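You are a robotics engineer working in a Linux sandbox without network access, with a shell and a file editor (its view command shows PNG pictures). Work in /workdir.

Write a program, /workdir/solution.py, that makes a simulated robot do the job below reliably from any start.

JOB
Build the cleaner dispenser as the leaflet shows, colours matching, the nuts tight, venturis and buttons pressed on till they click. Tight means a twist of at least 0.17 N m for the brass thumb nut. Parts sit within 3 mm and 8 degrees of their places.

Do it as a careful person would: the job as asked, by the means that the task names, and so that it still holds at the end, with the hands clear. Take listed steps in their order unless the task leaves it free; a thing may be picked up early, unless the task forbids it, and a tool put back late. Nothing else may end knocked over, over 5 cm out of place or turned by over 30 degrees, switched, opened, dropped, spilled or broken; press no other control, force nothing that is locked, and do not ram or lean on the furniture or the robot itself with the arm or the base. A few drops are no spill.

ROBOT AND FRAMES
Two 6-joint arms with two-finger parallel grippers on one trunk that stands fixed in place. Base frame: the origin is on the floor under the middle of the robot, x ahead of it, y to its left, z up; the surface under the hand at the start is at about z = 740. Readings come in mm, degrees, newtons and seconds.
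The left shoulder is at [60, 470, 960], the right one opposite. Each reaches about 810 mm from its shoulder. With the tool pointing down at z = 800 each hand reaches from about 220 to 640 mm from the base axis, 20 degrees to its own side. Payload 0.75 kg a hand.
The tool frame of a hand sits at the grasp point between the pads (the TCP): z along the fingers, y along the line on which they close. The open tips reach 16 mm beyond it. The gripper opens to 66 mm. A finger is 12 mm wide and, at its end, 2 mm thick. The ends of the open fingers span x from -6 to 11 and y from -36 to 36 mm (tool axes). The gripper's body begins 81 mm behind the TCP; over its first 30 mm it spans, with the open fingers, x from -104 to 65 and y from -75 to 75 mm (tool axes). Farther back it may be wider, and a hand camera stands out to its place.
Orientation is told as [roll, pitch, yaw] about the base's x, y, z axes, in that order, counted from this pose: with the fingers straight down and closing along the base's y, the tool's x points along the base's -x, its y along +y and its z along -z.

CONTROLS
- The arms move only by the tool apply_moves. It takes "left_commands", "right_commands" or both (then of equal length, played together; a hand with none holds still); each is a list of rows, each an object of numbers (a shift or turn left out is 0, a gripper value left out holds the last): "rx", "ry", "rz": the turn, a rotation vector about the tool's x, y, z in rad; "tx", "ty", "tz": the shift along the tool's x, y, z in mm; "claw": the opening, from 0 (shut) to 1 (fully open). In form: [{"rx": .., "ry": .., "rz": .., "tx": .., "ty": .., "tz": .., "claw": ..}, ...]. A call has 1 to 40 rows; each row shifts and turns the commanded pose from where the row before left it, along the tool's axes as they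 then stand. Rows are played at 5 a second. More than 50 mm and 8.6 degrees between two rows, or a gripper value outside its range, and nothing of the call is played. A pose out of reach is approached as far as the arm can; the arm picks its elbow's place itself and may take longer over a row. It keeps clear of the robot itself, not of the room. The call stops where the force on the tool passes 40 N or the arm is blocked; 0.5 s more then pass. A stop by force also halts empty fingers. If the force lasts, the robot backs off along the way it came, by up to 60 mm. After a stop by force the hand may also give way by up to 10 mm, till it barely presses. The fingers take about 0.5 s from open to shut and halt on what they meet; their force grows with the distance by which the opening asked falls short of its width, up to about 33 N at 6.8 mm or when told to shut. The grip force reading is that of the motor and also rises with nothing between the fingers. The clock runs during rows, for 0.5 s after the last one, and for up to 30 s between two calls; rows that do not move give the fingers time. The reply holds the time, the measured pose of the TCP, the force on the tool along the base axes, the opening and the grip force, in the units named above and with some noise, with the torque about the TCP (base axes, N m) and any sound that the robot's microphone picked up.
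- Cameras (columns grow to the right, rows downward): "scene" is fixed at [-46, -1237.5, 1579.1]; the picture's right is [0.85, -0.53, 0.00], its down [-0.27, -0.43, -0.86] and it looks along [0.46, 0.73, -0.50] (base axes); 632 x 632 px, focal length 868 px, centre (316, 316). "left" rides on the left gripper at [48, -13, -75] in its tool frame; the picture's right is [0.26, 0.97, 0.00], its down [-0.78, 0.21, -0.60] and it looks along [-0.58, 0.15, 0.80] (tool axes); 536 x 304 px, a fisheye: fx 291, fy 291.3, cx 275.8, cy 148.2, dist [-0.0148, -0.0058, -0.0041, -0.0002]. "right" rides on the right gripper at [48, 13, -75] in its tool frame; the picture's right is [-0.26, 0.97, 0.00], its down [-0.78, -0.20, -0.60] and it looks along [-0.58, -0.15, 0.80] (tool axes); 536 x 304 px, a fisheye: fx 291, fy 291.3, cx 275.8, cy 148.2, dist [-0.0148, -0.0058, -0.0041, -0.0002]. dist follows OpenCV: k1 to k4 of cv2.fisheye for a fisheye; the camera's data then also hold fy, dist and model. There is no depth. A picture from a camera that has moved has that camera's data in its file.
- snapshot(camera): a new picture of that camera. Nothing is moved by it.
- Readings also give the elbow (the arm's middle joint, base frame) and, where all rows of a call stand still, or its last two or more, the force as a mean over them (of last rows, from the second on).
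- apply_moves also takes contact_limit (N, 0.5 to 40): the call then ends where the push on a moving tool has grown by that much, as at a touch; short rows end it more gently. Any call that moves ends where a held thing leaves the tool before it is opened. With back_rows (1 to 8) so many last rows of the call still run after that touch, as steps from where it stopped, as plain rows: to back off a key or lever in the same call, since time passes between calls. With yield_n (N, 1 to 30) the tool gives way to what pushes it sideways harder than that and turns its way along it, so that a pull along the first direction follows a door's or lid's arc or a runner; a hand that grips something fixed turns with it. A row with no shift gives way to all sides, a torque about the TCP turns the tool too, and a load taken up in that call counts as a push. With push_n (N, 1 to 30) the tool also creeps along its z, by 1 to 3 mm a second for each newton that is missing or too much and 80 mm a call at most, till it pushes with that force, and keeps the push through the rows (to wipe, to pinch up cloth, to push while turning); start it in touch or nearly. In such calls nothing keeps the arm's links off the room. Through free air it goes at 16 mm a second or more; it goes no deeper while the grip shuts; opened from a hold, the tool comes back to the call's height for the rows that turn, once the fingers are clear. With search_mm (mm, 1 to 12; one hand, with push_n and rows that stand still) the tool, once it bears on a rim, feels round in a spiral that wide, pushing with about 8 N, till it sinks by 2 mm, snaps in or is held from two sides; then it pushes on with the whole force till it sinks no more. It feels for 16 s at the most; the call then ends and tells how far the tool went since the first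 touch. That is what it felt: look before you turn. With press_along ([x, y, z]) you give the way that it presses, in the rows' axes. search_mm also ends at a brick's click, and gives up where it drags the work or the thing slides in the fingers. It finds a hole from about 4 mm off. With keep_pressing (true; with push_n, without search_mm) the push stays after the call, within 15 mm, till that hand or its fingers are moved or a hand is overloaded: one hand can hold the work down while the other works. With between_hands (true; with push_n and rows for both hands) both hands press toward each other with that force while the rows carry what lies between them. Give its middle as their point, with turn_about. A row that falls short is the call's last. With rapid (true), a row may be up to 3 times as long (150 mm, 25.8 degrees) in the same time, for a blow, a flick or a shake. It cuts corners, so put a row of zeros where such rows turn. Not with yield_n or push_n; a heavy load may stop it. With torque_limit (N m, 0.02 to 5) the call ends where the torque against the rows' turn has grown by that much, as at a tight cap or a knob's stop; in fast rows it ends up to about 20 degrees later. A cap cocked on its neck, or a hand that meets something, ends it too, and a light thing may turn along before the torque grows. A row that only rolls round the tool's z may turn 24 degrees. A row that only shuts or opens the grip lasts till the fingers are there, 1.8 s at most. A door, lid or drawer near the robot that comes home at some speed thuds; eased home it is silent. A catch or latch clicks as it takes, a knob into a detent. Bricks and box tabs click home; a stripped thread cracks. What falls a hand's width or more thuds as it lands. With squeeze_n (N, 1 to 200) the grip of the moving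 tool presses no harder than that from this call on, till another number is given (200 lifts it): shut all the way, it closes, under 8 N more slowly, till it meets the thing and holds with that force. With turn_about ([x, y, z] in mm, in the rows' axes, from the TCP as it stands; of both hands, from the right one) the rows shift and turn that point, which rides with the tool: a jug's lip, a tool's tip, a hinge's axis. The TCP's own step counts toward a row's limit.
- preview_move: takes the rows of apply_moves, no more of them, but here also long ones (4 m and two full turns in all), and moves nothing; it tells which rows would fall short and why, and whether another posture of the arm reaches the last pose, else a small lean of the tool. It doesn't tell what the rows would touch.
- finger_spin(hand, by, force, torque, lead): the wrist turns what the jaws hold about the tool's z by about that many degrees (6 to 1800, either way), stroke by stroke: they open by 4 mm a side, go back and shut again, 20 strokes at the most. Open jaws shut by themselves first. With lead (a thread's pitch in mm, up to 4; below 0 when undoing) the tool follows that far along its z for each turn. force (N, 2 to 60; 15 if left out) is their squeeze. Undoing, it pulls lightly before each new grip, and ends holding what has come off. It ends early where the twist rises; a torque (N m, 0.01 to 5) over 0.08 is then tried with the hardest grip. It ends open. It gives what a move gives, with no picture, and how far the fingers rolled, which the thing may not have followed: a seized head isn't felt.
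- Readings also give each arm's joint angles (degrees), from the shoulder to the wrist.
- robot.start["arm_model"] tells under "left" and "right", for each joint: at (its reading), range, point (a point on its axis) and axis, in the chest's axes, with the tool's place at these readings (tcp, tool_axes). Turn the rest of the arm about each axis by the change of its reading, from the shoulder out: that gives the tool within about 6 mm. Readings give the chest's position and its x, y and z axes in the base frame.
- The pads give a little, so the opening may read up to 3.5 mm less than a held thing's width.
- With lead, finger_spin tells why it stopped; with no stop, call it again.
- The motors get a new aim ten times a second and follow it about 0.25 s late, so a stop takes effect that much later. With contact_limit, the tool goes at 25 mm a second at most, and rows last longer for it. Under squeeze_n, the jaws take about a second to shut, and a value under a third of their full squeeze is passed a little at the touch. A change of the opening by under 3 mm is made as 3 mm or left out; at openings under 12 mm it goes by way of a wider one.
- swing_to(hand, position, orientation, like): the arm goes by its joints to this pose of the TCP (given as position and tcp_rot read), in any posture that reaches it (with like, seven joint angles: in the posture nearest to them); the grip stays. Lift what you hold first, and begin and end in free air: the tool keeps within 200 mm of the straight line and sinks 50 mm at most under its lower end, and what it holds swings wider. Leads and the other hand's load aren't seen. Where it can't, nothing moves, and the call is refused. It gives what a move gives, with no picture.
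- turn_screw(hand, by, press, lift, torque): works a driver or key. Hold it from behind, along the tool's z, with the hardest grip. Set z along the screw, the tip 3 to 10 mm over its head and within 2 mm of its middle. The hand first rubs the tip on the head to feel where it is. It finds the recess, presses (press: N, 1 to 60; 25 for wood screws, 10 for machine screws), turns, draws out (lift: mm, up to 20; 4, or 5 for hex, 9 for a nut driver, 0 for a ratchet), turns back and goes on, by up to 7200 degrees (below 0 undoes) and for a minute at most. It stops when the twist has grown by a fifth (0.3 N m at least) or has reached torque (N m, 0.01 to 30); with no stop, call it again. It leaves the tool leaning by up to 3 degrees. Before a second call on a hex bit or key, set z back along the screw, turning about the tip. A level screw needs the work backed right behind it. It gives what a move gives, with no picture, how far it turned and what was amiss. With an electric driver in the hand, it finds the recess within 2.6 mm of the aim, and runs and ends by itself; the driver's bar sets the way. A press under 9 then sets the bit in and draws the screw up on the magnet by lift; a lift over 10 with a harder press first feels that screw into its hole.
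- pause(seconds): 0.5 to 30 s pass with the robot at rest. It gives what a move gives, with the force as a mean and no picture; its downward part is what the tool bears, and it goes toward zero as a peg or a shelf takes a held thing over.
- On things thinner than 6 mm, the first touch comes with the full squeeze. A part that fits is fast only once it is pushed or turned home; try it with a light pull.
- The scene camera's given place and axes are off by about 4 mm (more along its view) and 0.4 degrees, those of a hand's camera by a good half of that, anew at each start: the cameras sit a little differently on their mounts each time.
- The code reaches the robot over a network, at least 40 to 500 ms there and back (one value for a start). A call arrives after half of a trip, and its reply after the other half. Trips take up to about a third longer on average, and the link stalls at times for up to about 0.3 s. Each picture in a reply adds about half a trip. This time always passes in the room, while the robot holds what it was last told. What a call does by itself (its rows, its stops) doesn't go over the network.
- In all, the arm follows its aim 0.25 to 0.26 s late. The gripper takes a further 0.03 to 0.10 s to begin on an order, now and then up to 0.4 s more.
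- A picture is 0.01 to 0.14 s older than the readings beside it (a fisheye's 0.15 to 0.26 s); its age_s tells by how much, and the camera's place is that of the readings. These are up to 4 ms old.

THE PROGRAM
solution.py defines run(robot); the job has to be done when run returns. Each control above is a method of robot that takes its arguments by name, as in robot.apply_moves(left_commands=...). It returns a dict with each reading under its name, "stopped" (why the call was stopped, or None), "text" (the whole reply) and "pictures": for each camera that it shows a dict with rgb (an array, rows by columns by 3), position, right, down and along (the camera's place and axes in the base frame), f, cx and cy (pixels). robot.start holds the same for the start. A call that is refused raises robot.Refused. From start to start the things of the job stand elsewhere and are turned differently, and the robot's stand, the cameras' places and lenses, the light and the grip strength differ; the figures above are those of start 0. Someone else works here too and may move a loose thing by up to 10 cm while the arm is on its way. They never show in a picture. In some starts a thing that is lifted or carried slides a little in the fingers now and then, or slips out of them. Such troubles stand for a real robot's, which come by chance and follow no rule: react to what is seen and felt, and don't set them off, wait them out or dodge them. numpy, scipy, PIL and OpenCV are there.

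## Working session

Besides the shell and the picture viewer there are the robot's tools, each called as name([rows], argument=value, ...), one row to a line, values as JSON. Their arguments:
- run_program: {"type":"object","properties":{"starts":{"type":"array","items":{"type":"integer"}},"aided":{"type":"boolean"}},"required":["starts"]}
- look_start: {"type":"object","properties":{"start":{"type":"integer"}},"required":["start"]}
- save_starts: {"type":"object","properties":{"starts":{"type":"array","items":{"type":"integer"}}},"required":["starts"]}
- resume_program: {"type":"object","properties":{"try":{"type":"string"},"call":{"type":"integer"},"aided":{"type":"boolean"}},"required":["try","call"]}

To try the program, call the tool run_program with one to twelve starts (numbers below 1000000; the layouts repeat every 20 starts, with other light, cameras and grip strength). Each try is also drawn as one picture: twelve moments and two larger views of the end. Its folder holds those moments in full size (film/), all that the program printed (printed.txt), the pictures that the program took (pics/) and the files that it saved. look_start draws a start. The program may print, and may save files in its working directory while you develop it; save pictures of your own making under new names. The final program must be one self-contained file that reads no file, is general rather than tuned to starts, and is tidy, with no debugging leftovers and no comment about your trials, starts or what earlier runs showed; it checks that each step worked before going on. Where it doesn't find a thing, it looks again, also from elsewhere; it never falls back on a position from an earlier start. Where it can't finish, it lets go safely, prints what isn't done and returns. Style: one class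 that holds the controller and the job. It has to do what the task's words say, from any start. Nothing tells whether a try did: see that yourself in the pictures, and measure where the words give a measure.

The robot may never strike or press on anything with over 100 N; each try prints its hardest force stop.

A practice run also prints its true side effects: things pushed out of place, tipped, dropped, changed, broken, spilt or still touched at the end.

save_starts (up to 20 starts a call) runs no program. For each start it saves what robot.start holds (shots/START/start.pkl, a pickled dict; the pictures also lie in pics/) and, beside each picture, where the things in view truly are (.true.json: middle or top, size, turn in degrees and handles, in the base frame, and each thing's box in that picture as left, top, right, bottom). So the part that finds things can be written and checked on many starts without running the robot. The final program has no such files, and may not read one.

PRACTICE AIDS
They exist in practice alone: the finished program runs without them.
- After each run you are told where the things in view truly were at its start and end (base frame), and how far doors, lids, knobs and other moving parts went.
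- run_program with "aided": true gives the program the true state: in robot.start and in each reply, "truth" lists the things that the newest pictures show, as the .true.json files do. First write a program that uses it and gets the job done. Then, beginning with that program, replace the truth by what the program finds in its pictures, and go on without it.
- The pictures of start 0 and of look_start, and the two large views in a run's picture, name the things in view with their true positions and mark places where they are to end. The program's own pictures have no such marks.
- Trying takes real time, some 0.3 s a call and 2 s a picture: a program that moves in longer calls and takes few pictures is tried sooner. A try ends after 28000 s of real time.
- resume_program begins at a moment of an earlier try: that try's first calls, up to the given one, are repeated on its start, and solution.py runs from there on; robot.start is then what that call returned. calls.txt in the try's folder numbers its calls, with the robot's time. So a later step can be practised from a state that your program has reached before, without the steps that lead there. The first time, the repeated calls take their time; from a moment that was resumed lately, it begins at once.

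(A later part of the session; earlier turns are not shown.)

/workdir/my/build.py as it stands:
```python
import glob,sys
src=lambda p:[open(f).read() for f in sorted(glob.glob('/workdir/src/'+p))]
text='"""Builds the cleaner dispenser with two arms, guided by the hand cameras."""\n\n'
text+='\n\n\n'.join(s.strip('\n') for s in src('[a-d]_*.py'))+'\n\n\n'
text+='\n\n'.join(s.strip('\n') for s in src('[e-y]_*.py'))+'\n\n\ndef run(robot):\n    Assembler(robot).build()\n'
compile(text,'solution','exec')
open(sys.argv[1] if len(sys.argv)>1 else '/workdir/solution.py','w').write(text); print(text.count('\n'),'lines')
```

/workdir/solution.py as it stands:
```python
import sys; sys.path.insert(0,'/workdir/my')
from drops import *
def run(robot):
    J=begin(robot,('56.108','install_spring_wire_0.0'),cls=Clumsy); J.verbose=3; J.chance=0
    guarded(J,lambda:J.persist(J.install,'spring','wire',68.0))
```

```bash
cd /workdir; cat src/a_geom.py; cat src/c_vision.py
```

```text
from contextlib import suppress
from functools import lru_cache
from itertools import combinations, islice, product
from types import SimpleNamespace

import cv2
import numpy as np
from scipy.spatial import cKDTree
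from scipy.spatial.transform import Rotation

TABLE = 740.0
UP = np.array([0.0, 0.0, 1.0])
FINGERS_DOWN = np.diag([-1.0, 1.0, -1.0])
PICTURE_NOISE = [0.12, 0.12, 0.12, 0.06, 0.06, 0.06]


# ---------------------------------------------------------------- poses

def turn(vector):
    return cv2.Rodrigues(np.asarray(vector, float))[0]


def turn_vector(rotation):
    return Rotation.from_matrix(rotation).as_rotvec()


def about_z(degrees):
    return turn(UP * np.radians(degrees))


def pose(rotation, position):
    result = np.eye(4)
    result[:3, :3], result[:3, 3] = rotation, position
    return result


def shift(x, y, z):
    return pose(np.eye(3), [x, y, z])


def standing(x, y, yaw, z=TABLE):
    return pose(about_z(yaw), [x, y, z])


def inverse(frame):
    return pose(frame[:3, :3].T, -frame[:3, :3].T @ frame[:3, 3])


def carry(frame, points):
    return np.asarray(points, float) @ frame[:3, :3].T + frame[:3, 3]


def twist_pose(twist):
    """The pose of a small shift (mm) and turn (rad)."""
    return pose(turn(twist[3:]), twist[:3])


def pose_twist(frame):
    return np.r_[frame[:3, 3], turn_vector(frame[:3, :3])]


def adjoint(frame):
    """Takes a twist from a frame's own axes and origin to those of its parent."""
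    rotation = frame[:3, :3]
    result = np.kron(np.eye(2), rotation)
    result[:3, 3:] = np.cross(frame[:3, 3], rotation.T).T
    return result


def tool_axes(angles):
    return Rotation.from_euler("xyz", angles, degrees=True).as_matrix() @ FINGERS_DOWN


def unit(vector):
    vector = np.asarray(vector, float)
    return vector / (np.linalg.norm(vector, axis=-1, keepdims=True) + 1e-12)


def heading(vector):
    return float(np.degrees(np.arctan2(vector[1], vector[0])))


def wrap(degrees, period=360.0):
    return (degrees + period / 2) % period - period / 2


def angle_between(a, b):
    return float(np.degrees(np.arccos(np.clip(unit(a) @ unit(b), -1, 1))))


def is_upright(frame):
    return frame[2, 2] > 0.9


def variances(spread):
    """The covariance of a twist whose parts are unsure by so many mm and degrees."""
    return np.diag(np.r_[spread[:3], np.radians(spread[3:])] ** 2)


def on_table(points):
    return (points[..., 0] > 190) & (points[..., 0] < 770) & (points[..., 1] > -650) & (points[..., 1] < 450)


# ---------------------------------------------------------------- cameras

def make_view(picture):
    """A picture with its lens, ready for measuring."""
    rgb = np.asarray(picture["rgb"], np.float32)
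    axes = np.array([picture["right"], picture["down"], picture["along"]], float).T
    view = SimpleNamespace(
        rgb=cv2.GaussianBlur(rgb, (0, 0), 0.6), size=np.array(rgb.shape[1::-1]), dist=picture.get("dist"),
        focal=np.array([picture["f"], picture.get("fy", picture["f"])], float),
        centre=np.array([picture["cx"], picture["cy"]], float) - 0.5,
        read=pose(Rotation.from_matrix(axes).as_matrix(), picture["position"]),
        hidden=np.zeros(rgb.shape[:2], bool), balance=np.zeros(3))
    return view


def distort(view, angle):
    return angle * (1 + sum(k * angle ** (2 * i + 2) for i, k in enumerate(view.dist)))


def project(view, points):
    points = np.asarray(points, float)
    if view.dist is None:
        return points[..., :2] / np.maximum(points[..., 2:], 1e-6) * view.focal + view.centre
    radius = np.hypot(points[..., 0], points[..., 1]) + 1e-9
    angle = np.minimum(np.arctan2(radius, points[..., 2]), 1.5)
    return points[..., :2] * (distort(view, angle) / radius)[..., None] * view.focal + view.centre


def sight_lines(view, pixels):
    flat = (np.asarray(pixels, float) - view.centre) / view.focal
    radius = np.hypot(flat[..., 0], flat[..., 1]) + 1e-9
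    angles = np.linspace(0, 1.5, 600)
    angle = np.arctan(radius) if view.dist is None else np.interp(radius, distort(view, angles), angles)
    return np.concatenate([flat * (np.sin(angle) / radius)[..., None], np.cos(angle)[..., None]], -1)


def is_shown(view, pixels, border=3):
    inside = np.all((pixels >= border) & (pixels <= view.size - 1 - border), -1)
    at = np.clip(np.round(pixels).astype(int), 0, view.size - 1)
    return inside & ~view.hidden[at[..., 1], at[..., 0]]


def colours_at(image, pixels):
    grid = pixels.reshape(len(pixels), -1, 2).astype(np.float32)
    found = cv2.remap(image, grid, None, cv2.INTER_LINEAR, borderMode=cv2.BORDER_REPLICATE)
    return found.reshape(pixels.shape[:-1] + (3,))


def tone(rgb):
    """Log brightness and two log colour contrasts, which shade hardly changes."""
    rgb = np.maximum(rgb, 0)
    level = rgb.mean(-1, keepdims=True)
    red, green, blue = np.moveaxis(np.log(rgb + 0.15 * level + 6), -1, 0)
    return np.stack([np.log(level[..., 0] + 8), (red - blue) * 0.707, (2 * green - red - blue) * 0.408], -1)


# ---------------------------------------------------------------- solids

def cast(solid, origin, lines):
    """Where lines from one point first meet a solid: distance, piece and normal."""
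    offset = (origin - solid.centre)[None]
    reciprocal = 1 / np.where(np.abs(lines) < 1e-9, 1e-9, lines)[:, None]
    middle, spread = -offset * reciprocal, solid.half[None] * np.abs(reciprocal)
    enter, leave = middle - spread, middle + spread
    enter = np.where(solid.across[None], -np.inf, enter)
    leave = np.where(solid.across[None], np.inf, leave)
    face = enter.argmax(2)
    near, far = enter.max(2), leave.min(2)
    a = lines ** 2 @ solid.across.T + 1e-12
    b = lines @ (offset[0] * solid.across).T
    c = (offset[0] ** 2 * solid.across).sum(1) - solid.radius ** 2
    root = np.sqrt(np.maximum(b * b - a * c, 0))
    on_barrel = solid.round & ((-b - root) / a > near)
    near = np.where(on_barrel, (-b - root) / a, near)
    far = np.where(solid.round, np.minimum(far, (-b + root) / a), far)
    near = np.where((near < far) & (near > 0), near, np.inf)
    piece = near.argmin(1)
    each = np.arange(len(lines))
    distance = near[each, piece]
    radial = (origin + np.minimum(distance, 1e5)[:, None] * lines - solid.centre[piece]) * solid.across[piece]
    flat = -np.eye(3)[face[each, piece]] * np.sign(lines)
    barrel = on_barrel[each, piece]
    return distance, piece * 4 + np.where(barrel, 3, face[each, piece]), np.where(barrel[:, None], unit(radial), flat)


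def outline(solid, origin, step):
    """Points on a solid's edges and contours as seen from a point, an angle of step apart."""
    pieces, spots, tangents = [], [], []
    eye = np.eye(3)
    for index in np.flatnonzero(solid.drawn):
        half, gap = solid.half[index], step * np.linalg.norm(origin - solid.centre[index])
        toward = origin - solid.centre[index]
        lines = []
        if solid.round[index]:
            axis = int(np.argmin(solid.across[index]))
            first, second, radius = (axis + 1) % 3, (axis + 2) % 3, solid.radius[index]
            angles = np.linspace(0, 2 * np.pi, max(8, int(2 * np.pi * radius / gap)), endpoint=False)[:, None]
            for end in (1, -1) if half[axis] > 0.2 else (1 if toward[axis] > 0 else -1,):
                spots.append(np.cos(angles) * eye[first] + np.sin(angles) * eye[second] + end * eye[axis])
                tangents.append(np.cos(angles) * eye[second] - np.sin(angles) * eye[first])
                pieces.append(np.full(len(angles), index))
            away = np.hypot(toward[first], toward[second])
            if away > radius:
                for side in (1, -1):
                    angle = np.arctan2(toward[second], toward[first]) + side * np.arccos(radius / away)
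                    lines.append((np.cos(angle) * eye[first] + np.sin(angle) * eye[second], axis))
        else:
            for axis in range(3):
                first, second = (axis + 1) % 3, (axis + 2) % 3
                for a, b in ((1, 1), (1, -1), (-1, 1), (-1, -1)):
                    facing = a * toward[first] > half[first] or b * toward[second] > half[second]
                    if facing and (half[2] > 0.2 or axis == 2 or (a if first == 2 else b) > 0):
                        lines.append((a * eye[first] + b * eye[second], axis))
        for base, axis in lines:
            count = int(2 * half[axis] / gap + 0.5)
            along = (np.arange(count)[:, None] + 0.5) / max(count, 1) * 2 - 1
            spots.append(base + along * eye[axis])
            tangents.append(np.tile(eye[axis], (count, 1)))
            pieces.append(np.full(count, index))
    return np.concatenate(pieces), np.concatenate(spots), np.concatenate(tangents)


def render(view, bodies, pixels, up):
    """What the pixels should show, given solids and their poses in the camera's frame."""
    lines = sight_lines(view, pixels)
    depth = np.full(len(lines), np.inf)
    label = np.full(len(lines), -1)
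    colour = np.tile(np.array(COLOURS["table"], float), (len(lines), 1))
    for number, (solid, frame) in enumerate(bodies):
        middle = carry(frame, solid.middle)
        near = np.flatnonzero(middle @ middle - np.maximum(lines @ middle, 0) ** 2 < solid.extent ** 2)
        if len(near):
            distance, face, normal = cast(solid, inverse(frame)[:3, 3], lines[near] @ frame[:3, :3])
            front = distance < depth[near]
            light = 0.72 + 0.28 * (not solid.glints) * normal[front] @ (up @ frame[:3, :3])
            near = near[front]
            depth[near], label[near] = distance[front], number * 1000 + face[front]
            colour[near] = solid.colour[face[front] // 4] * light[:, None]
    return depth, label, colour


def edge_points(view, bodies, chosen, up, spacing):
    """The visible edge points of the chosen bodies, with the colours due on their two sides."""
    rows = []
    for number in chosen:
        solid, frame = bodies[number]
        piece, spot, tangent = outline(solid, inverse(frame)[:3, 3], spacing / view.focal[0])
        point = carry(frame, solid.centre[piece] + spot * solid.half[piece])
        rows.append(np.c_[point, tangent @ frame[:3, :3].T, number * 250 + piece])
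    rows = np.vstack(rows)
    rows = rows[(rows[:, 2] > 5) & is_shown(view, project(view, rows[:, :3]))]
    point, pixel = rows[:, :3], project(view, rows[:, :3])
    along = project(view, point + 0.05 * rows[:, 3:6]) - pixel
    normal = unit(along)[:, ::-1] * [1, -1]
    probes = pixel[:, None] + normal[:, None] * np.array([-2.0, -0.2, 0.2, 2.0])[:, None]
    depth, label, colour = render(view, bodies, probes.reshape(-1, 2), up)
    depth, label, colour = depth.reshape(-1, 4), label.reshape(-1, 4), colour.reshape(-1, 4, 3)
    distance = np.linalg.norm(point, axis=1)
    own = (label[:, 1:3] // 4 == rows[:, 6:7]) & (np.abs(depth[:, 1:3] - distance[:, None]) < 3 + 0.02 * distance[:, None])
    due = tone(colour[:, [0, 3]])
    contrast = np.linalg.norm((due[:, 1] - due[:, 0]) * [1, 2, 2], axis=1)
    clean = np.abs(tone(colour[:, 1:3]) - due).max((1, 2)) < 0.2 + 0.15 * contrast
    keep = own.any(1) & (label[:, 1] != label[:, 2]) & (contrast > 0.2) & clean
    is_open, step = label[:, [0, 3]] < 0, colour[:, 3] - colour[:, 0]
    by_hue = is_open.any(1) & bodies[chosen[0]][0].glints
    step[by_hue] -= step[by_hue].mean(1, keepdims=True)
    return SimpleNamespace(point=point[keep], pixel=pixel[keep], normal=normal[keep], due=due[keep],
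                           step=unit(step[keep]), open=is_open[keep], by_hue=by_hue[keep])


def edge_likeness(view, edges, before, after):
    """How well (0 to 1) the tones found on both sides of each edge point fit those that are due."""
    due, open_side = edges.due[:, None], edges.open[:, None]
    found = np.stack([before, after], 2) - view.balance
    slack = 0.11 + 0.22 * np.linalg.norm(due[..., 1:], axis=-1)
    slack = slack + 0.1 * np.linalg.norm(due[:, :, 0, 1:] - due[:, :, 1, 1:], axis=-1)[..., None]
    hue = np.exp(-0.5 * ((found[..., 1:] - due[..., 1:]) ** 2).sum(-1) / slack ** 2)
    hue = np.where(open_side, 0.3 + 0.7 * hue, hue).prod(-1)
    jump, due_jump = found[:, :, 1] - found[:, :, 0], due[:, :, 1] - due[:, :, 0]
    jump[edges.by_hue, :, 0] = due_jump[edges.by_hue, :, 0] = 0
    bright = np.exp(-0.5 * ((jump[..., 0] - due_jump[..., 0]) / (0.3 + 0.45 * np.abs(due_jump[..., 0]))) ** 2)
    weights = np.array([1.0, 4.0, 4.0])
    share = (jump * due_jump) @ weights / (due_jump ** 2 @ weights)
    return hue * bright * np.clip(share * 3, 0, 1)


def best_shifts(view, edges, reach, count):
    """The shifts of the whole outline in the picture that fit best."""
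    stride = 2 if reach < 45 else 3
    line = np.arange(-(int(reach) // stride), int(reach) // stride + 1) * stride
    grid = np.stack(np.meshgrid(line, line), -1).reshape(-1, 2)
    some = slice(None, None, max(1, len(edges.point) // 140))
    edges = SimpleNamespace(**{name: values[some] for name, values in vars(edges).items()})
    places = edges.pixel[:, None] + grid
    tones = tone(view.rgb).astype(np.float32)
    sides = [colours_at(tones, places + side * edges.normal[:, None]) for side in (-2.5, 2.5)]
    likeness = np.where(is_shown(view, places), edge_likeness(view, edges, *sides), 0.1)
    score = likeness.mean(0) * (1 - 0.25 * (grid ** 2).sum(1) / reach ** 2)
    found = []
    for _ in range(count):
        best = grid[score.argmax()]
        if found and score.max() < 0.7 * found[0][1]:
            break
        found.append((best, score.max()))
        score[np.linalg.norm(grid - best, axis=1) < 7] = -1
    return [best for best, _ in found]


def edge_candidates(view, edges, reach):
    """Along each edge point's normal: where the picture has edges, and how well each fits."""
    offsets = np.arange(-reach - 2, reach + 2.1, 0.5)
    places = edges.pixel[:, None] + edges.normal[:, None] * offsets[:, None]
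    aside = edges.normal[:, None, ::-1] * [1, -1]
    profile = sum(colours_at(view.rgb, places + k * aside) for k in (-1, 0, 1)) / 3
    level = (profile * edges.step[:, None]).sum(-1)
    slope = level[:, 2:] - level[:, :-2]
    left, mid, right = slope[:, 2:-4], slope[:, 3:-3], slope[:, 4:-2]
    peak = (mid > left) & (mid >= right) & (mid > 1.2) & is_shown(view, places[:, 4:-4])
    where = offsets[4:-4] + 0.25 * (left - right) / np.minimum(left + right - 2 * mid, -1e-6) * peak
    tones = tone(profile)
    return where, edge_likeness(view, edges, tones[:, :-8], tones[:, 8:]) * peak


def pixel_jacobian(view, points):
    """How pixels move with a twist of the points in the camera's frame."""
    base = project(view, points)
    by_shift = np.stack([(project(view, points + 0.01 * axis) - base) / 0.01 for axis in np.eye(3)], -1)
    return np.concatenate([by_shift, np.cross(points[:, None], by_shift)], -1)


def settle_outline(view, edges_at, prior, twist):
    """Draws an outline onto the picture's edges, from a first twist."""
    weight_of_prior = np.linalg.inv(prior)
    for reach, widths in ((8, (4, 3, 2.2, 1.6)), (5, (2.2, 1.5, 1.1)), (3, (1.2, 0.9, 0.7, 0.7))):
        edges = edges_at(twist_pose(twist))
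        if len(edges.point) < 8:
            return None
        where, likeness = edge_candidates(view, edges, reach)
        slopes = np.einsum("ni,nij->nj", edges.normal, pixel_jacobian(view, edges.point))
        change = np.zeros(6)
        for width in widths:
            miss = where - (slopes @ change)[:, None]
            share = likeness * np.exp(-0.5 * (miss / width) ** 2)
            total = share.sum(1)
            trust = total / (total + 0.1)
            scale = 1 / (max(width, 0.8) ** 2 * max(1.0, np.sqrt(trust.sum() / 12)))
            miss = (share * miss).sum(1) / (total + 1e-9)
            information = scale * slopes.T @ (slopes * trust[:, None])
            pull = scale * slopes.T @ (trust * miss)
            last = np.linalg.solve(information + weight_of_prior, pull - weight_of_prior @ (twist + change))
            change = change + last
        twist = pose_twist(twist_pose(change) @ twist_pose(twist))
    return SimpleNamespace(twist=twist, information=information, pull=pull - information @ last,
                           quality=float(trust.mean()), support=float(trust.sum()), edges=edges, trust=trust,
                           miss=miss + slopes @ (change - last), surprise=float(twist @ weight_of_prior @ twist))


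def fit_outline(view, edges_at, prior, tries=2):
    """Finds the twist (camera frame) that lays an outline on the picture; None if it is out of sight."""
    edges = edges_at(np.eye(4))
    if len(edges.point) < 8:
        return None
    slopes = pixel_jacobian(view, edges.point)
    mean = slopes.mean(0)
    spread = mean @ prior @ mean.T
    reach = min(3 * np.sqrt(np.linalg.eigvalsh(spread)[1]), 75)
    starts = [np.zeros(2)] if reach < 6 else best_shifts(view, edges, reach, tries)
    gain = prior @ mean.T @ np.linalg.inv(spread + np.eye(2))
    results = [settle_outline(view, edges_at, prior, gain @ start) for start in starts]
    results = [result for result in results if result is not None]
    return max(results, key=lambda r: r.quality * r.support ** 0.25 * np.exp(-r.surprise / 200), default=None)


def fit(view, bodies, chosen, up, prior, tries=2):
    """Fits the chosen bodies as one rigid group, the others hiding what they hide."""
    def edges_at(move):
        moved = [(solid, move @ frame if k in chosen else frame) for k, (solid, frame) in enumerate(bodies)]
        return edge_points(view, moved, chosen, up, 4.0)
    return fit_outline(view, edges_at, prior, tries)


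def paints_in(view):
    """For each group of colours, the pixels that show it."""
    tones = tone(view.rgb) - view.balance
    warmth, greenness = tones[..., 1] - 0.02, tones[..., 2] - 0.02
    hue = np.degrees(np.arctan2(greenness, warmth))
    nearest = np.abs(wrap(hue[..., None] - list(HUES.values()))).argmin(-1)
    strength = np.hypot(warmth, greenness)
    paints = {name: (nearest == k) & (strength > (0.42 if name == "blue" else 0.3)) for k, name in enumerate(HUES)}
    plain = (strength < 0.2) & (warmth > -0.11)
    wire = cv2.morphologyEx(plain.astype(np.uint8), cv2.MORPH_CLOSE, np.ones((5, 5), np.uint8)) > 0
    return dict(paints, brass=paints["yellow"], steel=plain, wire=wire,
                white=plain & (tones[..., 0] > 4.5), black=plain & (tones[..., 0] < 4.62))


def silhouette(view, solid, frame, paint=None):
    """The pixels that a solid covers, or those of its pieces of one paint."""
    mask = np.zeros(view.hidden.shape, np.uint8)
    for own, hull in solid.hulls:
        points = carry(frame, hull)
        points = points[points[:, 2] > 5]
        if paint in (None, own) and len(points):
            cv2.fillConvexPoly(mask, cv2.convexHull(np.round(project(view, points) * 4).astype(np.int32)), 1, shift=2)
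    return mask


def grown(mask, pixels):
    return cv2.dilate(mask.astype(np.uint8), np.ones((2 * pixels + 1,) * 2, np.uint8)) > 0


def blobs_in(mask, least):
    """Each patch of a mask, as its own mask and its middle."""
    opened = cv2.morphologyEx(mask.astype(np.uint8), cv2.MORPH_OPEN, np.ones((2, 2), np.uint8))
    count, labels, stats, middles = cv2.connectedComponentsWithStats(opened)
    return [(labels == k, middles[k]) for k in range(1, count) if stats[k, cv2.CC_STAT_AREA] >= least]


def best_overlap(evidence, mask):
    """The shift that lays a mask on the most evidence, and how much that is."""
    left, top, width, height = cv2.boundingRect(mask)
    if not width:
        return np.zeros(2), 0.0
    slack = max(width, height) // 3 + 2
    window = np.pad(evidence, slack)[top:top + height + 2 * slack, left:left + width + 2 * slack]
    _, most, _, at = cv2.minMaxLoc(cv2.matchTemplate(window, np.float32(mask[top:top + height, left:left + width]), cv2.TM_CCORR))
    return np.array(at, float) - slack, most


def finger_points(points, side, opening):
    points = np.array(points, float)
    points[..., 1] = side * (points[..., 1] + opening / 2)
    return points


def finger_edges(view, tool, opening, contour=None):
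    """The fingers' own contour, for a pose of the tool in the camera's frame."""
    contour = np.array(FINGER_CONTOUR if contour is None else contour)
    points, normals = [], []
    for side in (-1, 1):
        corners = carry(tool, finger_points(contour, side, opening))
        for start, end, count in zip(corners, corners[1:], (22, 7, 22)):
            line = start + np.linspace(0.06, 0.94, count)[:, None] * (end - start)
            along = unit(project(view, line + 0.01 * (end - start)) - project(view, line))
            points.append(line)
            normals.append(along[:, ::-1] * [-side, side])
    points, normals = np.vstack(points), np.vstack(normals)
    count = len(points)
    due = tone(np.array([COLOURS["black"], COLOURS["table"]], float))
    return SimpleNamespace(point=points, pixel=project(view, points), normal=normals, due=np.tile(due, (count, 1, 1)),
                           step=np.full((count, 3), 0.577), open=np.tile([False, True], (count, 1)), by_hue=np.zeros(count, bool))


def finger_mask(view, tool, opening):
    mask = np.zeros(view.hidden.shape, np.uint8)
    for side in (-1, 1):
        for hull in FINGER_HULLS:
            corners = carry(tool, finger_points(hull, side, opening))
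            between = corners[:, None, None] + np.linspace(0, 0.5, 4)[:, None] * (corners[None] - corners[:, None])[:, :, None]
            cv2.fillConvexPoly(mask, cv2.convexHull(np.round(project(view, between.reshape(-1, 3))).astype(np.int32)), 1)
    return grown(mask, 2)
```

```bash
cd /workdir; cat src/f_sense.py; cat src/i_job.py
```

```text
    # ------------------------------------------------------------ keeping track

    def known(self):
        return [thing for thing in self.things if thing.frame is not None]

    def place_of(self, thing):
        """The pose of a thing, or of the tool of an arm, in the base frame."""
        if thing is None:
            return np.eye(4)
        return self.tool(thing) if hasattr(thing, "hand") else self.place_of(thing.holder) @ thing.frame

    def slopes_of(self, thing):
        """How a thing or a tool moves in the base frame with each of the unknowns."""
        slopes = np.zeros((6, len(self.doubt)))
        if thing is None:
            return slopes
        own = slopes[:, thing.slot:]
        if hasattr(thing, "hand"):
            _, axes, points = links(thing, thing.angles + thing.offsets)
            own[:, OFFSETS] = np.vstack([np.cross(points, axes).T, axes.T])
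            own[:, STAND], own[:, PLAY] = adjoint(shift(*thing.shoulder)), adjoint(self.tool(thing))
            return slopes
        own[:, :6] = adjoint(self.place_of(thing.holder) @ shift(*thing.frame[:3, 3]))
        return slopes + self.slopes_of(thing.holder)

    def camera(self, arm):
        return self.tool(arm) @ arm.mount

    def put_down(self, thing, holder, frame, spread, about=None):
        """Notes where a thing is on its holder, and how unsure that is (mm and degrees, about a point)."""
        thing.holder, thing.frame = holder, frame
        own = slice(thing.slot, thing.slot + 6)
        lever = adjoint(shift(*(np.zeros(3) if about is None else about - frame[:3, 3])))
        self.doubt[own] = self.doubt[:, own] = 0
        self.doubt[own, own] = lever @ variances(spread) @ lever.T

    def lose(self, thing):
        if thing.frame is not None:
            thing.last, thing.holder, thing.frame = self.place_of(thing)[:3, 3], None, None

    def loosen(self, thing, spread):
        own = slice(thing.slot, thing.slot + 6)
        self.doubt[own, own] += variances(spread)

    def correct(self, change):
        for arm in self.arms:
            own = change[arm.slot:]
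            arm.offsets = arm.offsets + own[OFFSETS]
            arm.stand = shift(*arm.shoulder) @ twist_pose(own[STAND]) @ shift(*-arm.shoulder) @ arm.stand
            arm.mount, arm.play = arm.mount @ twist_pose(own[MOUNT]), arm.play @ twist_pose(own[PLAY])
        for thing in self.known():
            own = change[thing.slot:]
            thing.frame = pose(turn(own[3:6]) @ thing.frame[:3, :3], thing.frame[:3, 3] + own[:3])

    def absorb(self, slopes, prior, result, keep_doubt=False):
        """Takes a fitted outline into the estimate of the arms and the things."""
        shared = self.doubt @ slopes.T
        self.correct(shared @ np.linalg.solve(prior, result.twist))
        if not keep_doubt:
            self.doubt -= shared @ np.linalg.solve(np.eye(6) + result.information @ prior, result.information) @ shared.T
            self.doubt = (self.doubt + self.doubt.T) / 2

    # ------------------------------------------------------------ looking

    def look(self, arm):
        """A picture of the hand's camera, its fingers masked and its colours balanced on the table's."""
        view = make_view(self.call("snapshot", camera=arm.hand)["pictures"][arm.hand])
        view.arm, view.hidden = arm, finger_mask(view, inverse(arm.mount), arm.opening)
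        pixels = np.mgrid[8:view.size[0] - 8:12, 8:view.size[1] - 8:12].reshape(2, -1).T.astype(float)
        ground = self.on_level(view, pixels, TABLE)
        bare = is_shown(view, pixels) & (render(view, self.bodies(view), pixels, UP)[1] < 0) & on_table(ground)
        if bare.sum() > 40:
            arm.balance = np.median(tone(colours_at(view.rgb, pixels[bare])), 0) - tone(np.array(COLOURS["table"]))
        view.balance = arm.balance
        view.paints = paints_in(view)
        return view

    def on_level(self, view, pixels, height):
        """Where the sight lines of pixels meet a level plane."""
        camera = self.camera(view.arm)
        lines = sight_lines(view, pixels) @ camera[:3, :3].T
        return camera[:3, 3] + lines * (camera[2, 3] - height) / np.maximum(-lines[..., 2:], 1e-3)

    def bodies(self, view):
        from_base = inverse(self.camera(view.arm))
        return [(thing.solid, from_base @ self.place_of(thing)) for thing in self.known()]

    def sight_slopes(self, view, thing):
        """How a thing moves before the camera with each of the unknowns."""
        slopes = adjoint(inverse(self.camera(view.arm))) @ (self.slopes_of(thing) - self.slopes_of(view.arm))
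        slopes[:, view.arm.slot:][:, MOUNT] -= np.eye(6)
        return slopes

    def match(self, view, thing):
        """Fits a thing's outline in a picture, near where it is thought to be."""
        number = [other is thing for other in self.known()].index(True)
        bodies, slopes = self.bodies(view), self.sight_slopes(view, thing)
        lever = adjoint(bodies[number][1] @ shift(*thing.solid.middle))
        prior = slopes @ self.doubt @ slopes.T + lever @ variances(PICTURE_NOISE) @ lever.T
        group = [number] + [k for k, other in enumerate(self.known()) if other.holder is thing and other.fitted]
        result = fit(view, bodies, group, self.camera(view.arm)[2, :3], prior)
        if result is None or result.surprise > 40:
            return None
        result.slopes, result.prior = slopes, prior
        result.moved = np.linalg.norm(np.linalg.solve(lever, result.twist) * [1, 1, 1, 200, 200, 200])
        return result

    def measure(self, view, thing, least=0.4, support=9):
        """Learns from a thing's outline in a picture. Gives the fit, or None if it was not seen."""
        if thing is self.cover:
            least += 0.13  # its long edges fit anywhere along it
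        for first in (True, False):
            result = self.match(view, thing)
            if result is None or result.quality < least or result.support < support:
                return None
            again = first and result.moved > 6
            self.absorb(result.slopes, result.prior, result, keep_doubt=again)
            if not again:
                return result

    def remeasure(self, view, thing, spread):
        """Measures a thing that may have shifted by about so much; it is taken to have only where that fits better."""
        stayed, doubt = self.match(view, thing), self.doubt.copy()
        self.loosen(thing, spread)
        shifted = self.match(view, thing)
        if shifted is None or shifted.quality < (1.15 * stayed.quality + 0.02 if stayed else 0.4):
            self.doubt = doubt
        return self.measure(view, thing)

    def measure_fingers(self, view):
        """Learns from the fingers' outline how the camera sits on the hand."""
        arm, hidden = view.arm, view.hidden
        slopes = np.zeros((6, len(self.doubt)))
        slopes[:, arm.slot:][:, MOUNT] = -np.eye(6)
        prior = slopes @ self.doubt @ slopes.T + variances([0.1] * 3 + [0.03] * 3)
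        view.hidden = np.zeros_like(hidden)
        result = fit_outline(view, lambda move: finger_edges(view, move @ inverse(arm.mount), arm.opening), prior)
        if result is not None and result.quality > 0.4:
            self.absorb(slopes, prior, result)
        view.hidden = finger_mask(view, inverse(arm.mount), arm.opening)
        return result

    # ------------------------------------------------------------ finding

    def spot_chassis(self, view):
        """Tries the chassis on each pair of its coloured labels or rings."""
        marks = {colour: [middle for _, middle in blobs_in(view.paints[colour] & ~view.hidden, 15)] for _, colour, _ in CHANNELS}
        from_base, guesses = inverse(self.camera(view.arm)), []
        for (start, first, _), (end, second, _) in combinations(CHANNELS, 2):
            for ends, (row, height) in product(product(marks[first], marks[second]), ((LABEL_ROW, PLATE_TOP), (VALVE_ROW, VALVE_TOP))):
                a, b = self.on_level(view, np.array(ends), TABLE + height)
                if abs(np.linalg.norm(b - a) / (end - start) - 1) < 0.2 and on_table(a):
                    frame = standing(*(a + b)[:2] / 2, heading(b - a)) @ shift(-(start + end) / 2, -row, 0)
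                    mask = (silhouette(view, self.chassis.solid, from_base @ frame) > 0) & ~view.hidden
                    guesses.append(((mask & view.paints["steel"]).sum() / (mask.sum() + 1000), frame))
        before = self.chassis.frame, self.doubt.copy()
        for _, frame in sorted(guesses, key=lambda guess: -guess[0])[:3]:
            self.put_down(self.chassis, None, frame, [15, 15, 0.1, 0.05, 0.05, 5])
            if self.measure(view, self.chassis, 0.55, 80):
                return True
        self.chassis.frame, self.doubt = before
        return False

    def find_chassis(self, arm):
        """Finds the chassis afresh, looking first where it last was."""
        near = (530, 0, TABLE) if self.chassis.frame is None else carry(self.chassis.frame, [0, -20, 0])
        for point, angles in [(near, (0, 0, 0)), (near, (10, 30, 0)), (near, (10, -30, 0))] + list(self.survey_spots(arm)):
            view = self.look_at(arm, point, 320, *angles)
            self.measure_fingers(view)
            if self.spot_chassis(view):
                return
        raise RuntimeError("the chassis is not to be seen")

    def covered(self, view, things, paint=None):
        from_base = inverse(self.camera(view.arm))
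        return sum((silhouette(view, thing.solid, from_base @ self.place_of(thing), paint) for thing in things),
                   np.zeros(view.hidden.shape)) > 0

    def is_near(self, view, frame):
        return np.linalg.norm((frame - self.camera(view.arm))[:3, 3]) < 430

    def share_in_sight(self, view, thing, frame):
        return is_shown(view, project(view, carry(inverse(self.camera(view.arm)) @ frame, thing.solid.skin)), 0).mean()

    def lay_on_blob(self, view, thing, rest, blob, middle, unsure):
        """The pose in which a resting thing's silhouette best fills a patch of its colour, and how well (0 to 1)."""
        from_base = inverse(self.camera(view.arm))
        centre = carry(rest, thing.solid.middle)

        def lay(pixel, yaw):
            frame = standing(*self.on_level(view, pixel, TABLE + centre[2])[:2], yaw) @ shift(-centre[0], -centre[1], 0) @ rest
            return frame, silhouette(view, thing.solid, from_base @ frame)

        frame, mask = lay(middle, 45)
        if not (0.3 < blob.sum() / (mask.sum() + 1) < 3 and on_table(frame[:3, 3]) and self.is_near(view, frame)):
            return None, 0.0
        evidence = np.where(blob, 1, np.where(unsure, 0, -1)).astype(np.float32)
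        period = 180 if thing.kind in ("cover", "rack") else 360
        yaws = [0] if thing.kind in ROUND_KINDS and abs(rest[2, 2]) > 0.5 else np.arange(0, period, period / 24)
        for step in (period / 72, period / 216, 0):
            tries = [best_overlap(evidence, lay(middle, yaw)[1]) + (yaw,) for yaw in yaws]
            move, _, yaw = max(tries, key=lambda one: one[1])
            middle, yaws = middle + move, [yaw] if len(yaws) == 1 else yaw + step * np.arange(-1, 2)
        frame, mask = lay(middle, yaw)
        shown = (mask > 0) & (blob | ~unsure)
        whole = min(1.0, self.share_in_sight(view, thing, frame) / 0.8, shown.sum() / (0.6 * mask.sum() + 1))
        return frame, whole * (shown & blob).sum() / (shown | blob).sum()

    def spot_parts(self, view):
        """Looks for the missing things in the patches of their colours that nothing known accounts for."""
        brink = grown(np.pad(view.hidden[1:-1, 1:-1], 1, constant_values=True), 2)
        for colour in dict.fromkeys(thing.colour for thing in self.things[1:] if thing.frame is None):
            paint, known = paint_of(colour), self.known()
            taken = view.hidden | grown(self.covered(view, known, paint), 3)
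            unsure = taken | self.covered(view, known) | sum(view.paints[name] for name in [*HUES, colour]).astype(bool)
            rivals = {thing.kind: solid_of(thing.kind, thing.colour, "tumbled" if self.upset else "loose") for thing in self.things[1:]
                      if thing.colour == colour or paint_of(thing.colour) == paint != "plain"}
            for blob, middle in blobs_in(view.paints[colour] & ~taken, 40):
                guesses = []
                for kind, solid in rivals.items():
                    like, is_cut = SimpleNamespace(kind=kind, solid=solid), kind in ROUND_KINDS and (blob & brink).any()
                    for rest in [] if is_cut else [shift(0, 0, 3 * (kind == "tip"))] + self.upset * TUMBLED.get(kind, []):
                        frame, overlap = self.lay_on_blob(view, like, rest, blob, middle, unsure)
                        if overlap > 0.55:
                            guesses.append((overlap * self.outline_score(view, like, frame), frame, kind))
                if guesses:
                    _, frame, kind = max(guesses, key=lambda guess: guess[0])
                    self.adopt(view, kind, paint, frame)

    def outline_score(self, view, thing, frame):
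        """How well a thing in a pose fits the picture's edges, and how many of them it explains."""
        seen = inverse(self.camera(view.arm)) @ frame
        lever = adjoint(inverse(self.camera(view.arm)) @ shift(*carry(frame, thing.solid.middle)))
        prior = lever @ variances(table_spread(thing, frame)) @ lever.T
        result = fit(view, [(thing.solid, seen)] + self.bodies(view), [0], self.camera(view.arm)[2, :3], prior)
        return result.quality * result.support ** (0.75 * self.upset) if result else 0.0

    def adopt(self, view, kind, paint, frame):
        """Takes what was seen for a missing thing of its kind; the rack is known by the tips in it."""
        if kind == "rack":
            around = grown(silhouette(view, self.rack.solid, inverse(self.camera(view.arm)) @ frame), 4)
            if not any((view.paints[tip] & around).sum() > 20 for _, _, tip in CHANNELS):
                return
        for thing in self.things:
            if thing.frame is None and thing.kind == kind and paint_of(thing.colour) == paint:
                thing.solid = solid_of(kind, thing.colour, "loose" if is_upright(frame) else "tumbled")
                self.put_down(thing, None, frame, table_spread(thing, frame), carry(frame, thing.solid.middle))
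                if not self.measure(view, thing, 0.5):
                    thing.frame = None
                return

    def share_shown(self, view, thing):
        """The share of a thing's place in a picture that has its colour; not a number if too little of it is in sight."""
        others = [other for other in self.known() if other is not thing and other is not thing.holder and other.kind != "rack"]
        due = self.covered(view, [thing])
        free = due & ~view.hidden & ~self.covered(view, [] if thing.holder is view.arm else others)
        return view.paints[thing.colour][free].mean() if free.sum() > max(50, 0.4 * due.sum()) else np.nan

    def review(self, view, *measured, needed=False):
        """Forgets the loose things that are gone, measures the given ones and looks for those that are missing."""
        for thing in self.known():
            if thing.holder is None and thing is not self.chassis and self.is_near(view, thing.frame):
                if self.share_in_sight(view, thing, thing.frame) > 0.7 and self.share_shown(view, thing) < 0.2:
                    self.lose(thing)
        for thing in measured:
            if thing.frame is not None and not self.measure(view, thing) and needed:
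                self.lose(thing)
        self.spot_parts(view)

    def look_at(self, arm, point, distance, *angles):
        self.travel(arm, viewpoint(arm, np.asarray(point, float), distance, *angles), None if arm.held else FULL_OPENING)
        return self.look(arm)

    def survey_spots(self, arm):
        """Points of an arm's side of the table to look at, and how to turn the hand; later rounds look from elsewhere."""
        spots = [(420, 170), (580, 200), (640, 330), (470, 330)] if arm.side > 0 else [(400, -270), (560, -270), (640, -420), (480, -440)]
        for angles in ((0, 0, 0), (15, 35, 0), (15, -35, 0)):
            for x, y in spots + [(330, 0), (520, 0), (280, 250 * arm.side)] * any(angles):
                yield (x, y, TABLE), angles

    def calibrate(self, arm, views):
        """Learns from the chassis and the fingers how an arm and its camera truly stand."""
        self.take_turn(arm)
        for distance, tilt, swerve, spin in views:
            view = self.look_at(arm, carry(self.chassis.frame, 20 * UP), distance, tilt, swerve * arm.side, spin)
            self.measure_fingers(view)
            if not self.measure(view, self.chassis, 0.5, 60) and not self.spot_chassis(view):
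                self.find_chassis(arm)

    def survey(self, arm, wanted, at_least=0):
        """Looks over an arm's side of the table till the wanted things are found."""
        for number, (point, angles) in enumerate(self.survey_spots(arm)):
            if number >= at_least and all(thing.frame is not None for thing in wanted):
                return
            self.upset |= number > 10
            self.review(self.look_at(arm, point, 280, *angles), *[thing for thing in self.known() if thing.holder is None])
    # ------------------------------------------------------------ making room

    def loose_parts(self):
        return [thing for thing in self.known() if thing.holder is None and thing.kind not in ("chassis", "rack")]

    def in_the_way(self, zone, margin, mover):
        tree = cKDTree(zone)
        return [thing for thing in self.loose_parts()
                if thing is not mover and tree.query(carry(thing.frame, thing.solid.skin))[0].min() < margin]

    def clear_way(self, zone, margin, mover):
        """Puts aside whatever stands near the points that a thing, or a hand, is to pass."""
        for arm in self.arms:
            if arm.held:
                self.lay_down(arm)
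        for _ in self.things:
            for thing in self.things:
                if thing is not self.rack:
                    self.seek(thing)
            blockers = self.in_the_way(zone, margin, mover)
            if not blockers:
                return
            self.move_aside(min(blockers, key=lambda blocker: blocker.frame[0, 3]), zone)
        raise RuntimeError(f"no room for the {mover.kind}")

    def draw_chassis_near(self):
        """Drags the chassis, stretch by stretch, to where both arms reach it from above."""
        chassis, goal = self.chassis, BUILD_PLACE
        for attempt in range(7):
            if slide_between(chassis.frame, goal) < 5 + 2 * attempt:
                return
            stop, holds = self.plan_drag(goal)
            hands = np.vstack([carry(grasp.frame, HAND_SKIN) for _, grasp in holds])
            self.clear_way(np.vstack([swept(chassis.solid.skin, chassis.frame, goal),
                                      swept(hands[hands[:, 2] < 85], chassis.frame, stop)]), 16, chassis)
            self.take_turn(holds[0][0])
            try:
                self.drag_chassis([(arm, self.grip_chassis(arm, grasp)) for arm, grasp in holds], stop)
            finally:
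                self.release_chassis([arm for arm, _ in holds])
        raise RuntimeError("the chassis does not come to its place")

    def plan_drag(self, goal):
        """The next stop on the chassis's way, and its holds: both hands on the posts, or else one on the middle valve."""
        for arms, longest in ((self.arms, 165), (self.arms, 100), ([self.right], 70), ([self.left], 70)):
            stop = partway(self.chassis.frame, goal, 1 / np.ceil(slide_between(self.chassis.frame, goal) / longest))
            suits = on_own_post if len(arms) == 2 else on_valve
            grasps = [self.choose_grasp(arm, self.chassis, stop, suits, self.loose_parts()) for arm in arms]
            if None not in grasps:
                return stop, list(zip(arms, grasps))
        raise RuntimeError("no way to take the chassis")

    def grip_chassis(self, arm, grasp):
        """Gives the pose of the tool on the chassis, once the fingers have closed."""
        chassis = self.chassis
        self.approach(arm, shift(0, 0, 15) @ hover_over(chassis.frame @ grasp.frame), PAD, room_for(grasp.width))
        self.insist(not self.remeasure(self.look(arm), chassis, [6, 6, 0, 0, 0, 2]) and "the chassis is not where it was")
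        self.align(arm, chassis.frame @ grasp.frame @ shift(-2, 0, 0), PAD, 1.5)
        self.set_fingers(arm, 0)
        self.insist(abs(arm.opening - grasp.width) > 3 and "the fingers did not close on the chassis")
        return inverse(chassis.frame) @ self.tool(arm)

    def release_chassis(self, arms):
        for arm in arms:
            self.relax(arm)
            self.set_fingers(arm, room_for(max(arm.opening, POST_WIDTH)))
        for arm in arms:
            self.lift_off(arm)
        self.take_turn(arms[0])
        self.find_chassis(arms[0])

    def drag_chassis(self, grips, goal):
        """Pulls, harder and harder, till the chassis has come as far as a goal."""
        way = unit(np.ravel([((goal - self.chassis.frame) @ grip)[:3, 3] for _, grip in grips]))
        for force in DRAGGING_FORCES:
            stopped = self.play_together([(arm, self.dragging_aims(arm, grip, goal, force / len(grips))) for arm, grip in grips])
            posts = [carry(self.tool(arm) @ inverse(grip), [x, VALVE_ROW, 0]) for (arm, grip), x in zip((grips[0], grips[-1]), STUDS)]
            self.chassis.frame = standing(*np.mean(posts, 0)[:2], heading(posts[1] - posts[0])) @ shift(0, -VALVE_ROW, 0)
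            if stopped or np.ravel([((goal - self.chassis.frame) @ grip)[:3, 3] for _, grip in grips]) @ way < 6:
                return

    def dragging_aims(self, arm, grip, goal, force):
        way, angles, aims = ((goal - self.chassis.frame) @ grip)[:3, 3], arm.angles, []
        pull = force * way / max(np.linalg.norm(way), 8)
        for share in np.linspace(0, 1, 3 + int(slide_between(self.chassis.frame, goal) / 10))[1:]:
            before, angles = angles, self.angles_for(arm, partway(self.chassis.frame, goal, share) @ grip, angles)
            aims.append(aim_for(arm, angles, sense_of(angles - before), pull))
        return aims

    def draw_cover_near(self):
        """Draws the cover in till it can be taken from above."""
        arm, cover = self.right, self.cover
        self.lose(cover)
        for _ in range(6):
            self.seek(cover)
            inward = (arm.shoulder - cover.frame[:3, 3]) * [1, 1, 0]
            away = np.linalg.norm(inward)
            if away < REACH - 8:
                return self.clear_way(carry(cover.frame, cover.solid.skin), 12, cover)
            across = cover.frame[:3, 1] * np.sign(cover.frame[:3, 1] @ inward)
            hooked = away < HOOKING_REACH - arm.margin and angle_between(across, inward) < 45
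            pull = (away - REACH + 20) * across if hooked else 55 * unit(inward)
            self.clear_way(swept(cover.solid.skin, cover.frame, shift(*pull) @ cover.frame), 18 if hooked else 30, cover)
            self.rake(arm, cover, pull, hooked)
        raise RuntimeError("the cover does not come within reach")

    def rake(self, arm, thing, pull, hooked=False):
        """Slides a thing over the table, with the open fingers hooked behind it or the shut ones pressed on its top."""
        def touch(share, tilt):
            middle, radius = carry(thing.frame, thing.solid.middle), thing.solid.high[1]
            if hooked:
                point = middle - 2.5 * UP - (radius + 8 * (not share) + 10 * np.tan(np.radians(tilt + 11))) * unit(pull)
            else:
                point = middle + (middle[2] - TABLE) * UP + 12 * (thing is self.cover) * unit(pull)
            return pose(leaning(heading(-pull), tilt), point + share * pull) @ shift(*-FINGER_HEEL)

        first, last = (min(range(8, 61, 2), key=lambda tilt: strain(arm, touch(share, tilt))) for share in (0, 1))
        self.insist(strain(arm, touch(0, first)) == np.inf and f"the {thing.kind} is too far away")
        self.take_turn(arm)
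        self.approach(arm, raised(arm, touch(0, first), 30, FINGER_HEEL), FINGER_HEEL, FULL_OPENING * hooked)
        self.loosen(thing, [1.5, 1.5, 0, 0, 0, 1])
        self.review(self.look(arm), thing, needed=True)
        self.insist(thing.frame is None and f"the {thing.kind} is not where it was")
        self.align(arm, shift(0, 0, 0 if hooked else 3) @ touch(0, first), FINGER_HEEL, 2.5)
        path = [touch(share, first + share * (last - first)) for share in np.linspace(0, 1, 5)]
        self.glide(arm, *path, step=10, rest=3, force=(not hooked) * RAKING_FORCE * (0.4 * unit(pull) - UP))
        self.glide(arm, shift(*25 * UP - 8 * unit(pull)) @ self.tool(arm), step=10)
        thing.frame = shift(*pull) @ thing.frame
        self.lose(thing)

    def get_ready(self):
        for arm in self.arms:
            self.relax(arm)
            self.park(arm)
        self.find_chassis(self.left)
        for arm in self.arms:
            self.calibrate(arm, CALIBRATION_VIEWS)
            self.survey(arm, [thing for thing in self.things if self.arm_for(thing) is arm], 3)
```

```bash
cd /workdir; cat > my/lint.py <<'E'
import ast,sys,collections,re
p=sys.argv[1] if len(sys.argv)>1 else '/workdir/my/out.py'
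src=open(p).read(); T=ast.parse(src)
loads=collections.Counter(n.id for n in ast.walk(T) if isinstance(n,ast.Name) and isinstance(n.ctx,ast.Load))
attrs=collections.Counter(n.attr for n in ast.walk(T) if isinstance(n,ast.Attribute) and isinstance(n.ctx,ast.Load))
top=[]
for n in T.body:
    if isinstance(n,(ast.FunctionDef,ast.ClassDef)): top.append(n.name)
    elif isinstance(n,ast.Assign): top+=[m.id for t in n.targets for m in ast.walk(t) if isinstance(m,ast.Name)]
    elif isinstance(n,(ast.Import,ast.ImportFrom)): top+=[a.asname or a.name for a in n.names]
print('unused top',[t for t in top if not loads[t] and t!='run'])
print('dups',[t for t,c in collections.Counter(top).items() if c>1])
cls=[n for n in T.body if isinstance(n,ast.ClassDef)][0]
print('unused methods',[m.name for m in cls.body if isinstance(m,ast.FunctionDef) and not attrs[m.name] and m.name!='__init__'])
print('unused fields',sorted({k.arg for n in ast.walk(T) if isinstance(n,ast.Call) and getattr(n.func,'id','')=='SimpleNamespace' for k in n.keywords if k.arg and not attrs[k.arg]}|{n.attr for n in ast.walk(T) if isinstance(n,ast.Attribute) and isinstance(n.ctx,ast.Store) and not attrs[n.attr]}))
import builtins
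for f in ast.walk(T):
    if isinstance(f,ast.FunctionDef):
        L={n.id for n in ast.walk(f) if isinstance(n,ast.Name) and isinstance(n.ctx,ast.Load)}
        S={n.id for n in ast.walk(f) if isinstance(n,ast.Name) and isinstance(n.ctx,ast.Store)}|{a.arg for a in ast.walk(f) if isinstance(a,ast.arg)}
        u=S-L-{'_','self'}
        if u: print('unused in',f.name,u)
        sh=S&set(top)
        if sh: print('shadows in',f.name,sh)
allS={n.id for n in ast.walk(T) if isinstance(n,ast.Name) and isinstance(n.ctx,ast.Store)}|{a.arg for a in ast.walk(T) if isinstance(a,ast.arg)}|{n.name for n in ast.walk(T) if isinstance(n,(ast.FunctionDef,ast.ExceptHandler))}
print('undefined',[n for n in loads if n not in allS and n not in top and not hasattr(builtins,n)])
ls=[len(l) for l in src.split('\n')]; print('lines',len(ls),'>120',sum(l>120 for l in ls),'>130',sum(l>130 for l in ls),'max',max(ls))
E
python3 my/build.py my/out.py; python3 my/lint.py; grep -n "contour\|\.pull\|\.miss\b" my/*.py | grep -v "^my/_cls\|^my/out\|solution_" | cut -c1-100 | head
```

```text
2014 lines
unused top []
dups []
unused methods []
unused fields ['edges', 'pull', 'trust']
shadows in edge_points {'spot'}
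shadows in finger_mask {'between'}
unused in for_fitting {'arm'}
unused in on_valve {'arm'}
shadows in free_places {'outline', 'spot'}
undefined []
lines 2015 >120 68 >130 23 max 157
my/dev.py:63:        if s.verbose>1: s.log('    settle miss',r1(-s.miss(arm,goal,PAD)),*(('rel',s.re
my/tmp.py:344:    """Points on a solid's edges and contours as seen from a point, an angle of step a
my/tmp.py:592:def finger_edges(view, tool, opening, contour=None):
my/tmp.py:593:    """The fingers' own contour, for a pose of the tool in the camera's frame."""
my/tmp.py:594:    contour = np.array(FINGER_CONTOUR if contour is None else contour)
my/tmp.py:597:        corners = carry(tool, finger_points(contour, side, opening))
my/tmp.py:1049:            if np.linalg.norm(self.miss(arm, start, at)) > 16:
my/tmp.py:1055:            if np.linalg.norm(self.miss(arm, goal, at) * [1, 1, 0.5]) <= within * (1 
my/tmp.py:1505:        if np.linalg.norm(self.miss(other, other.parked, PAD)) > 40:
```

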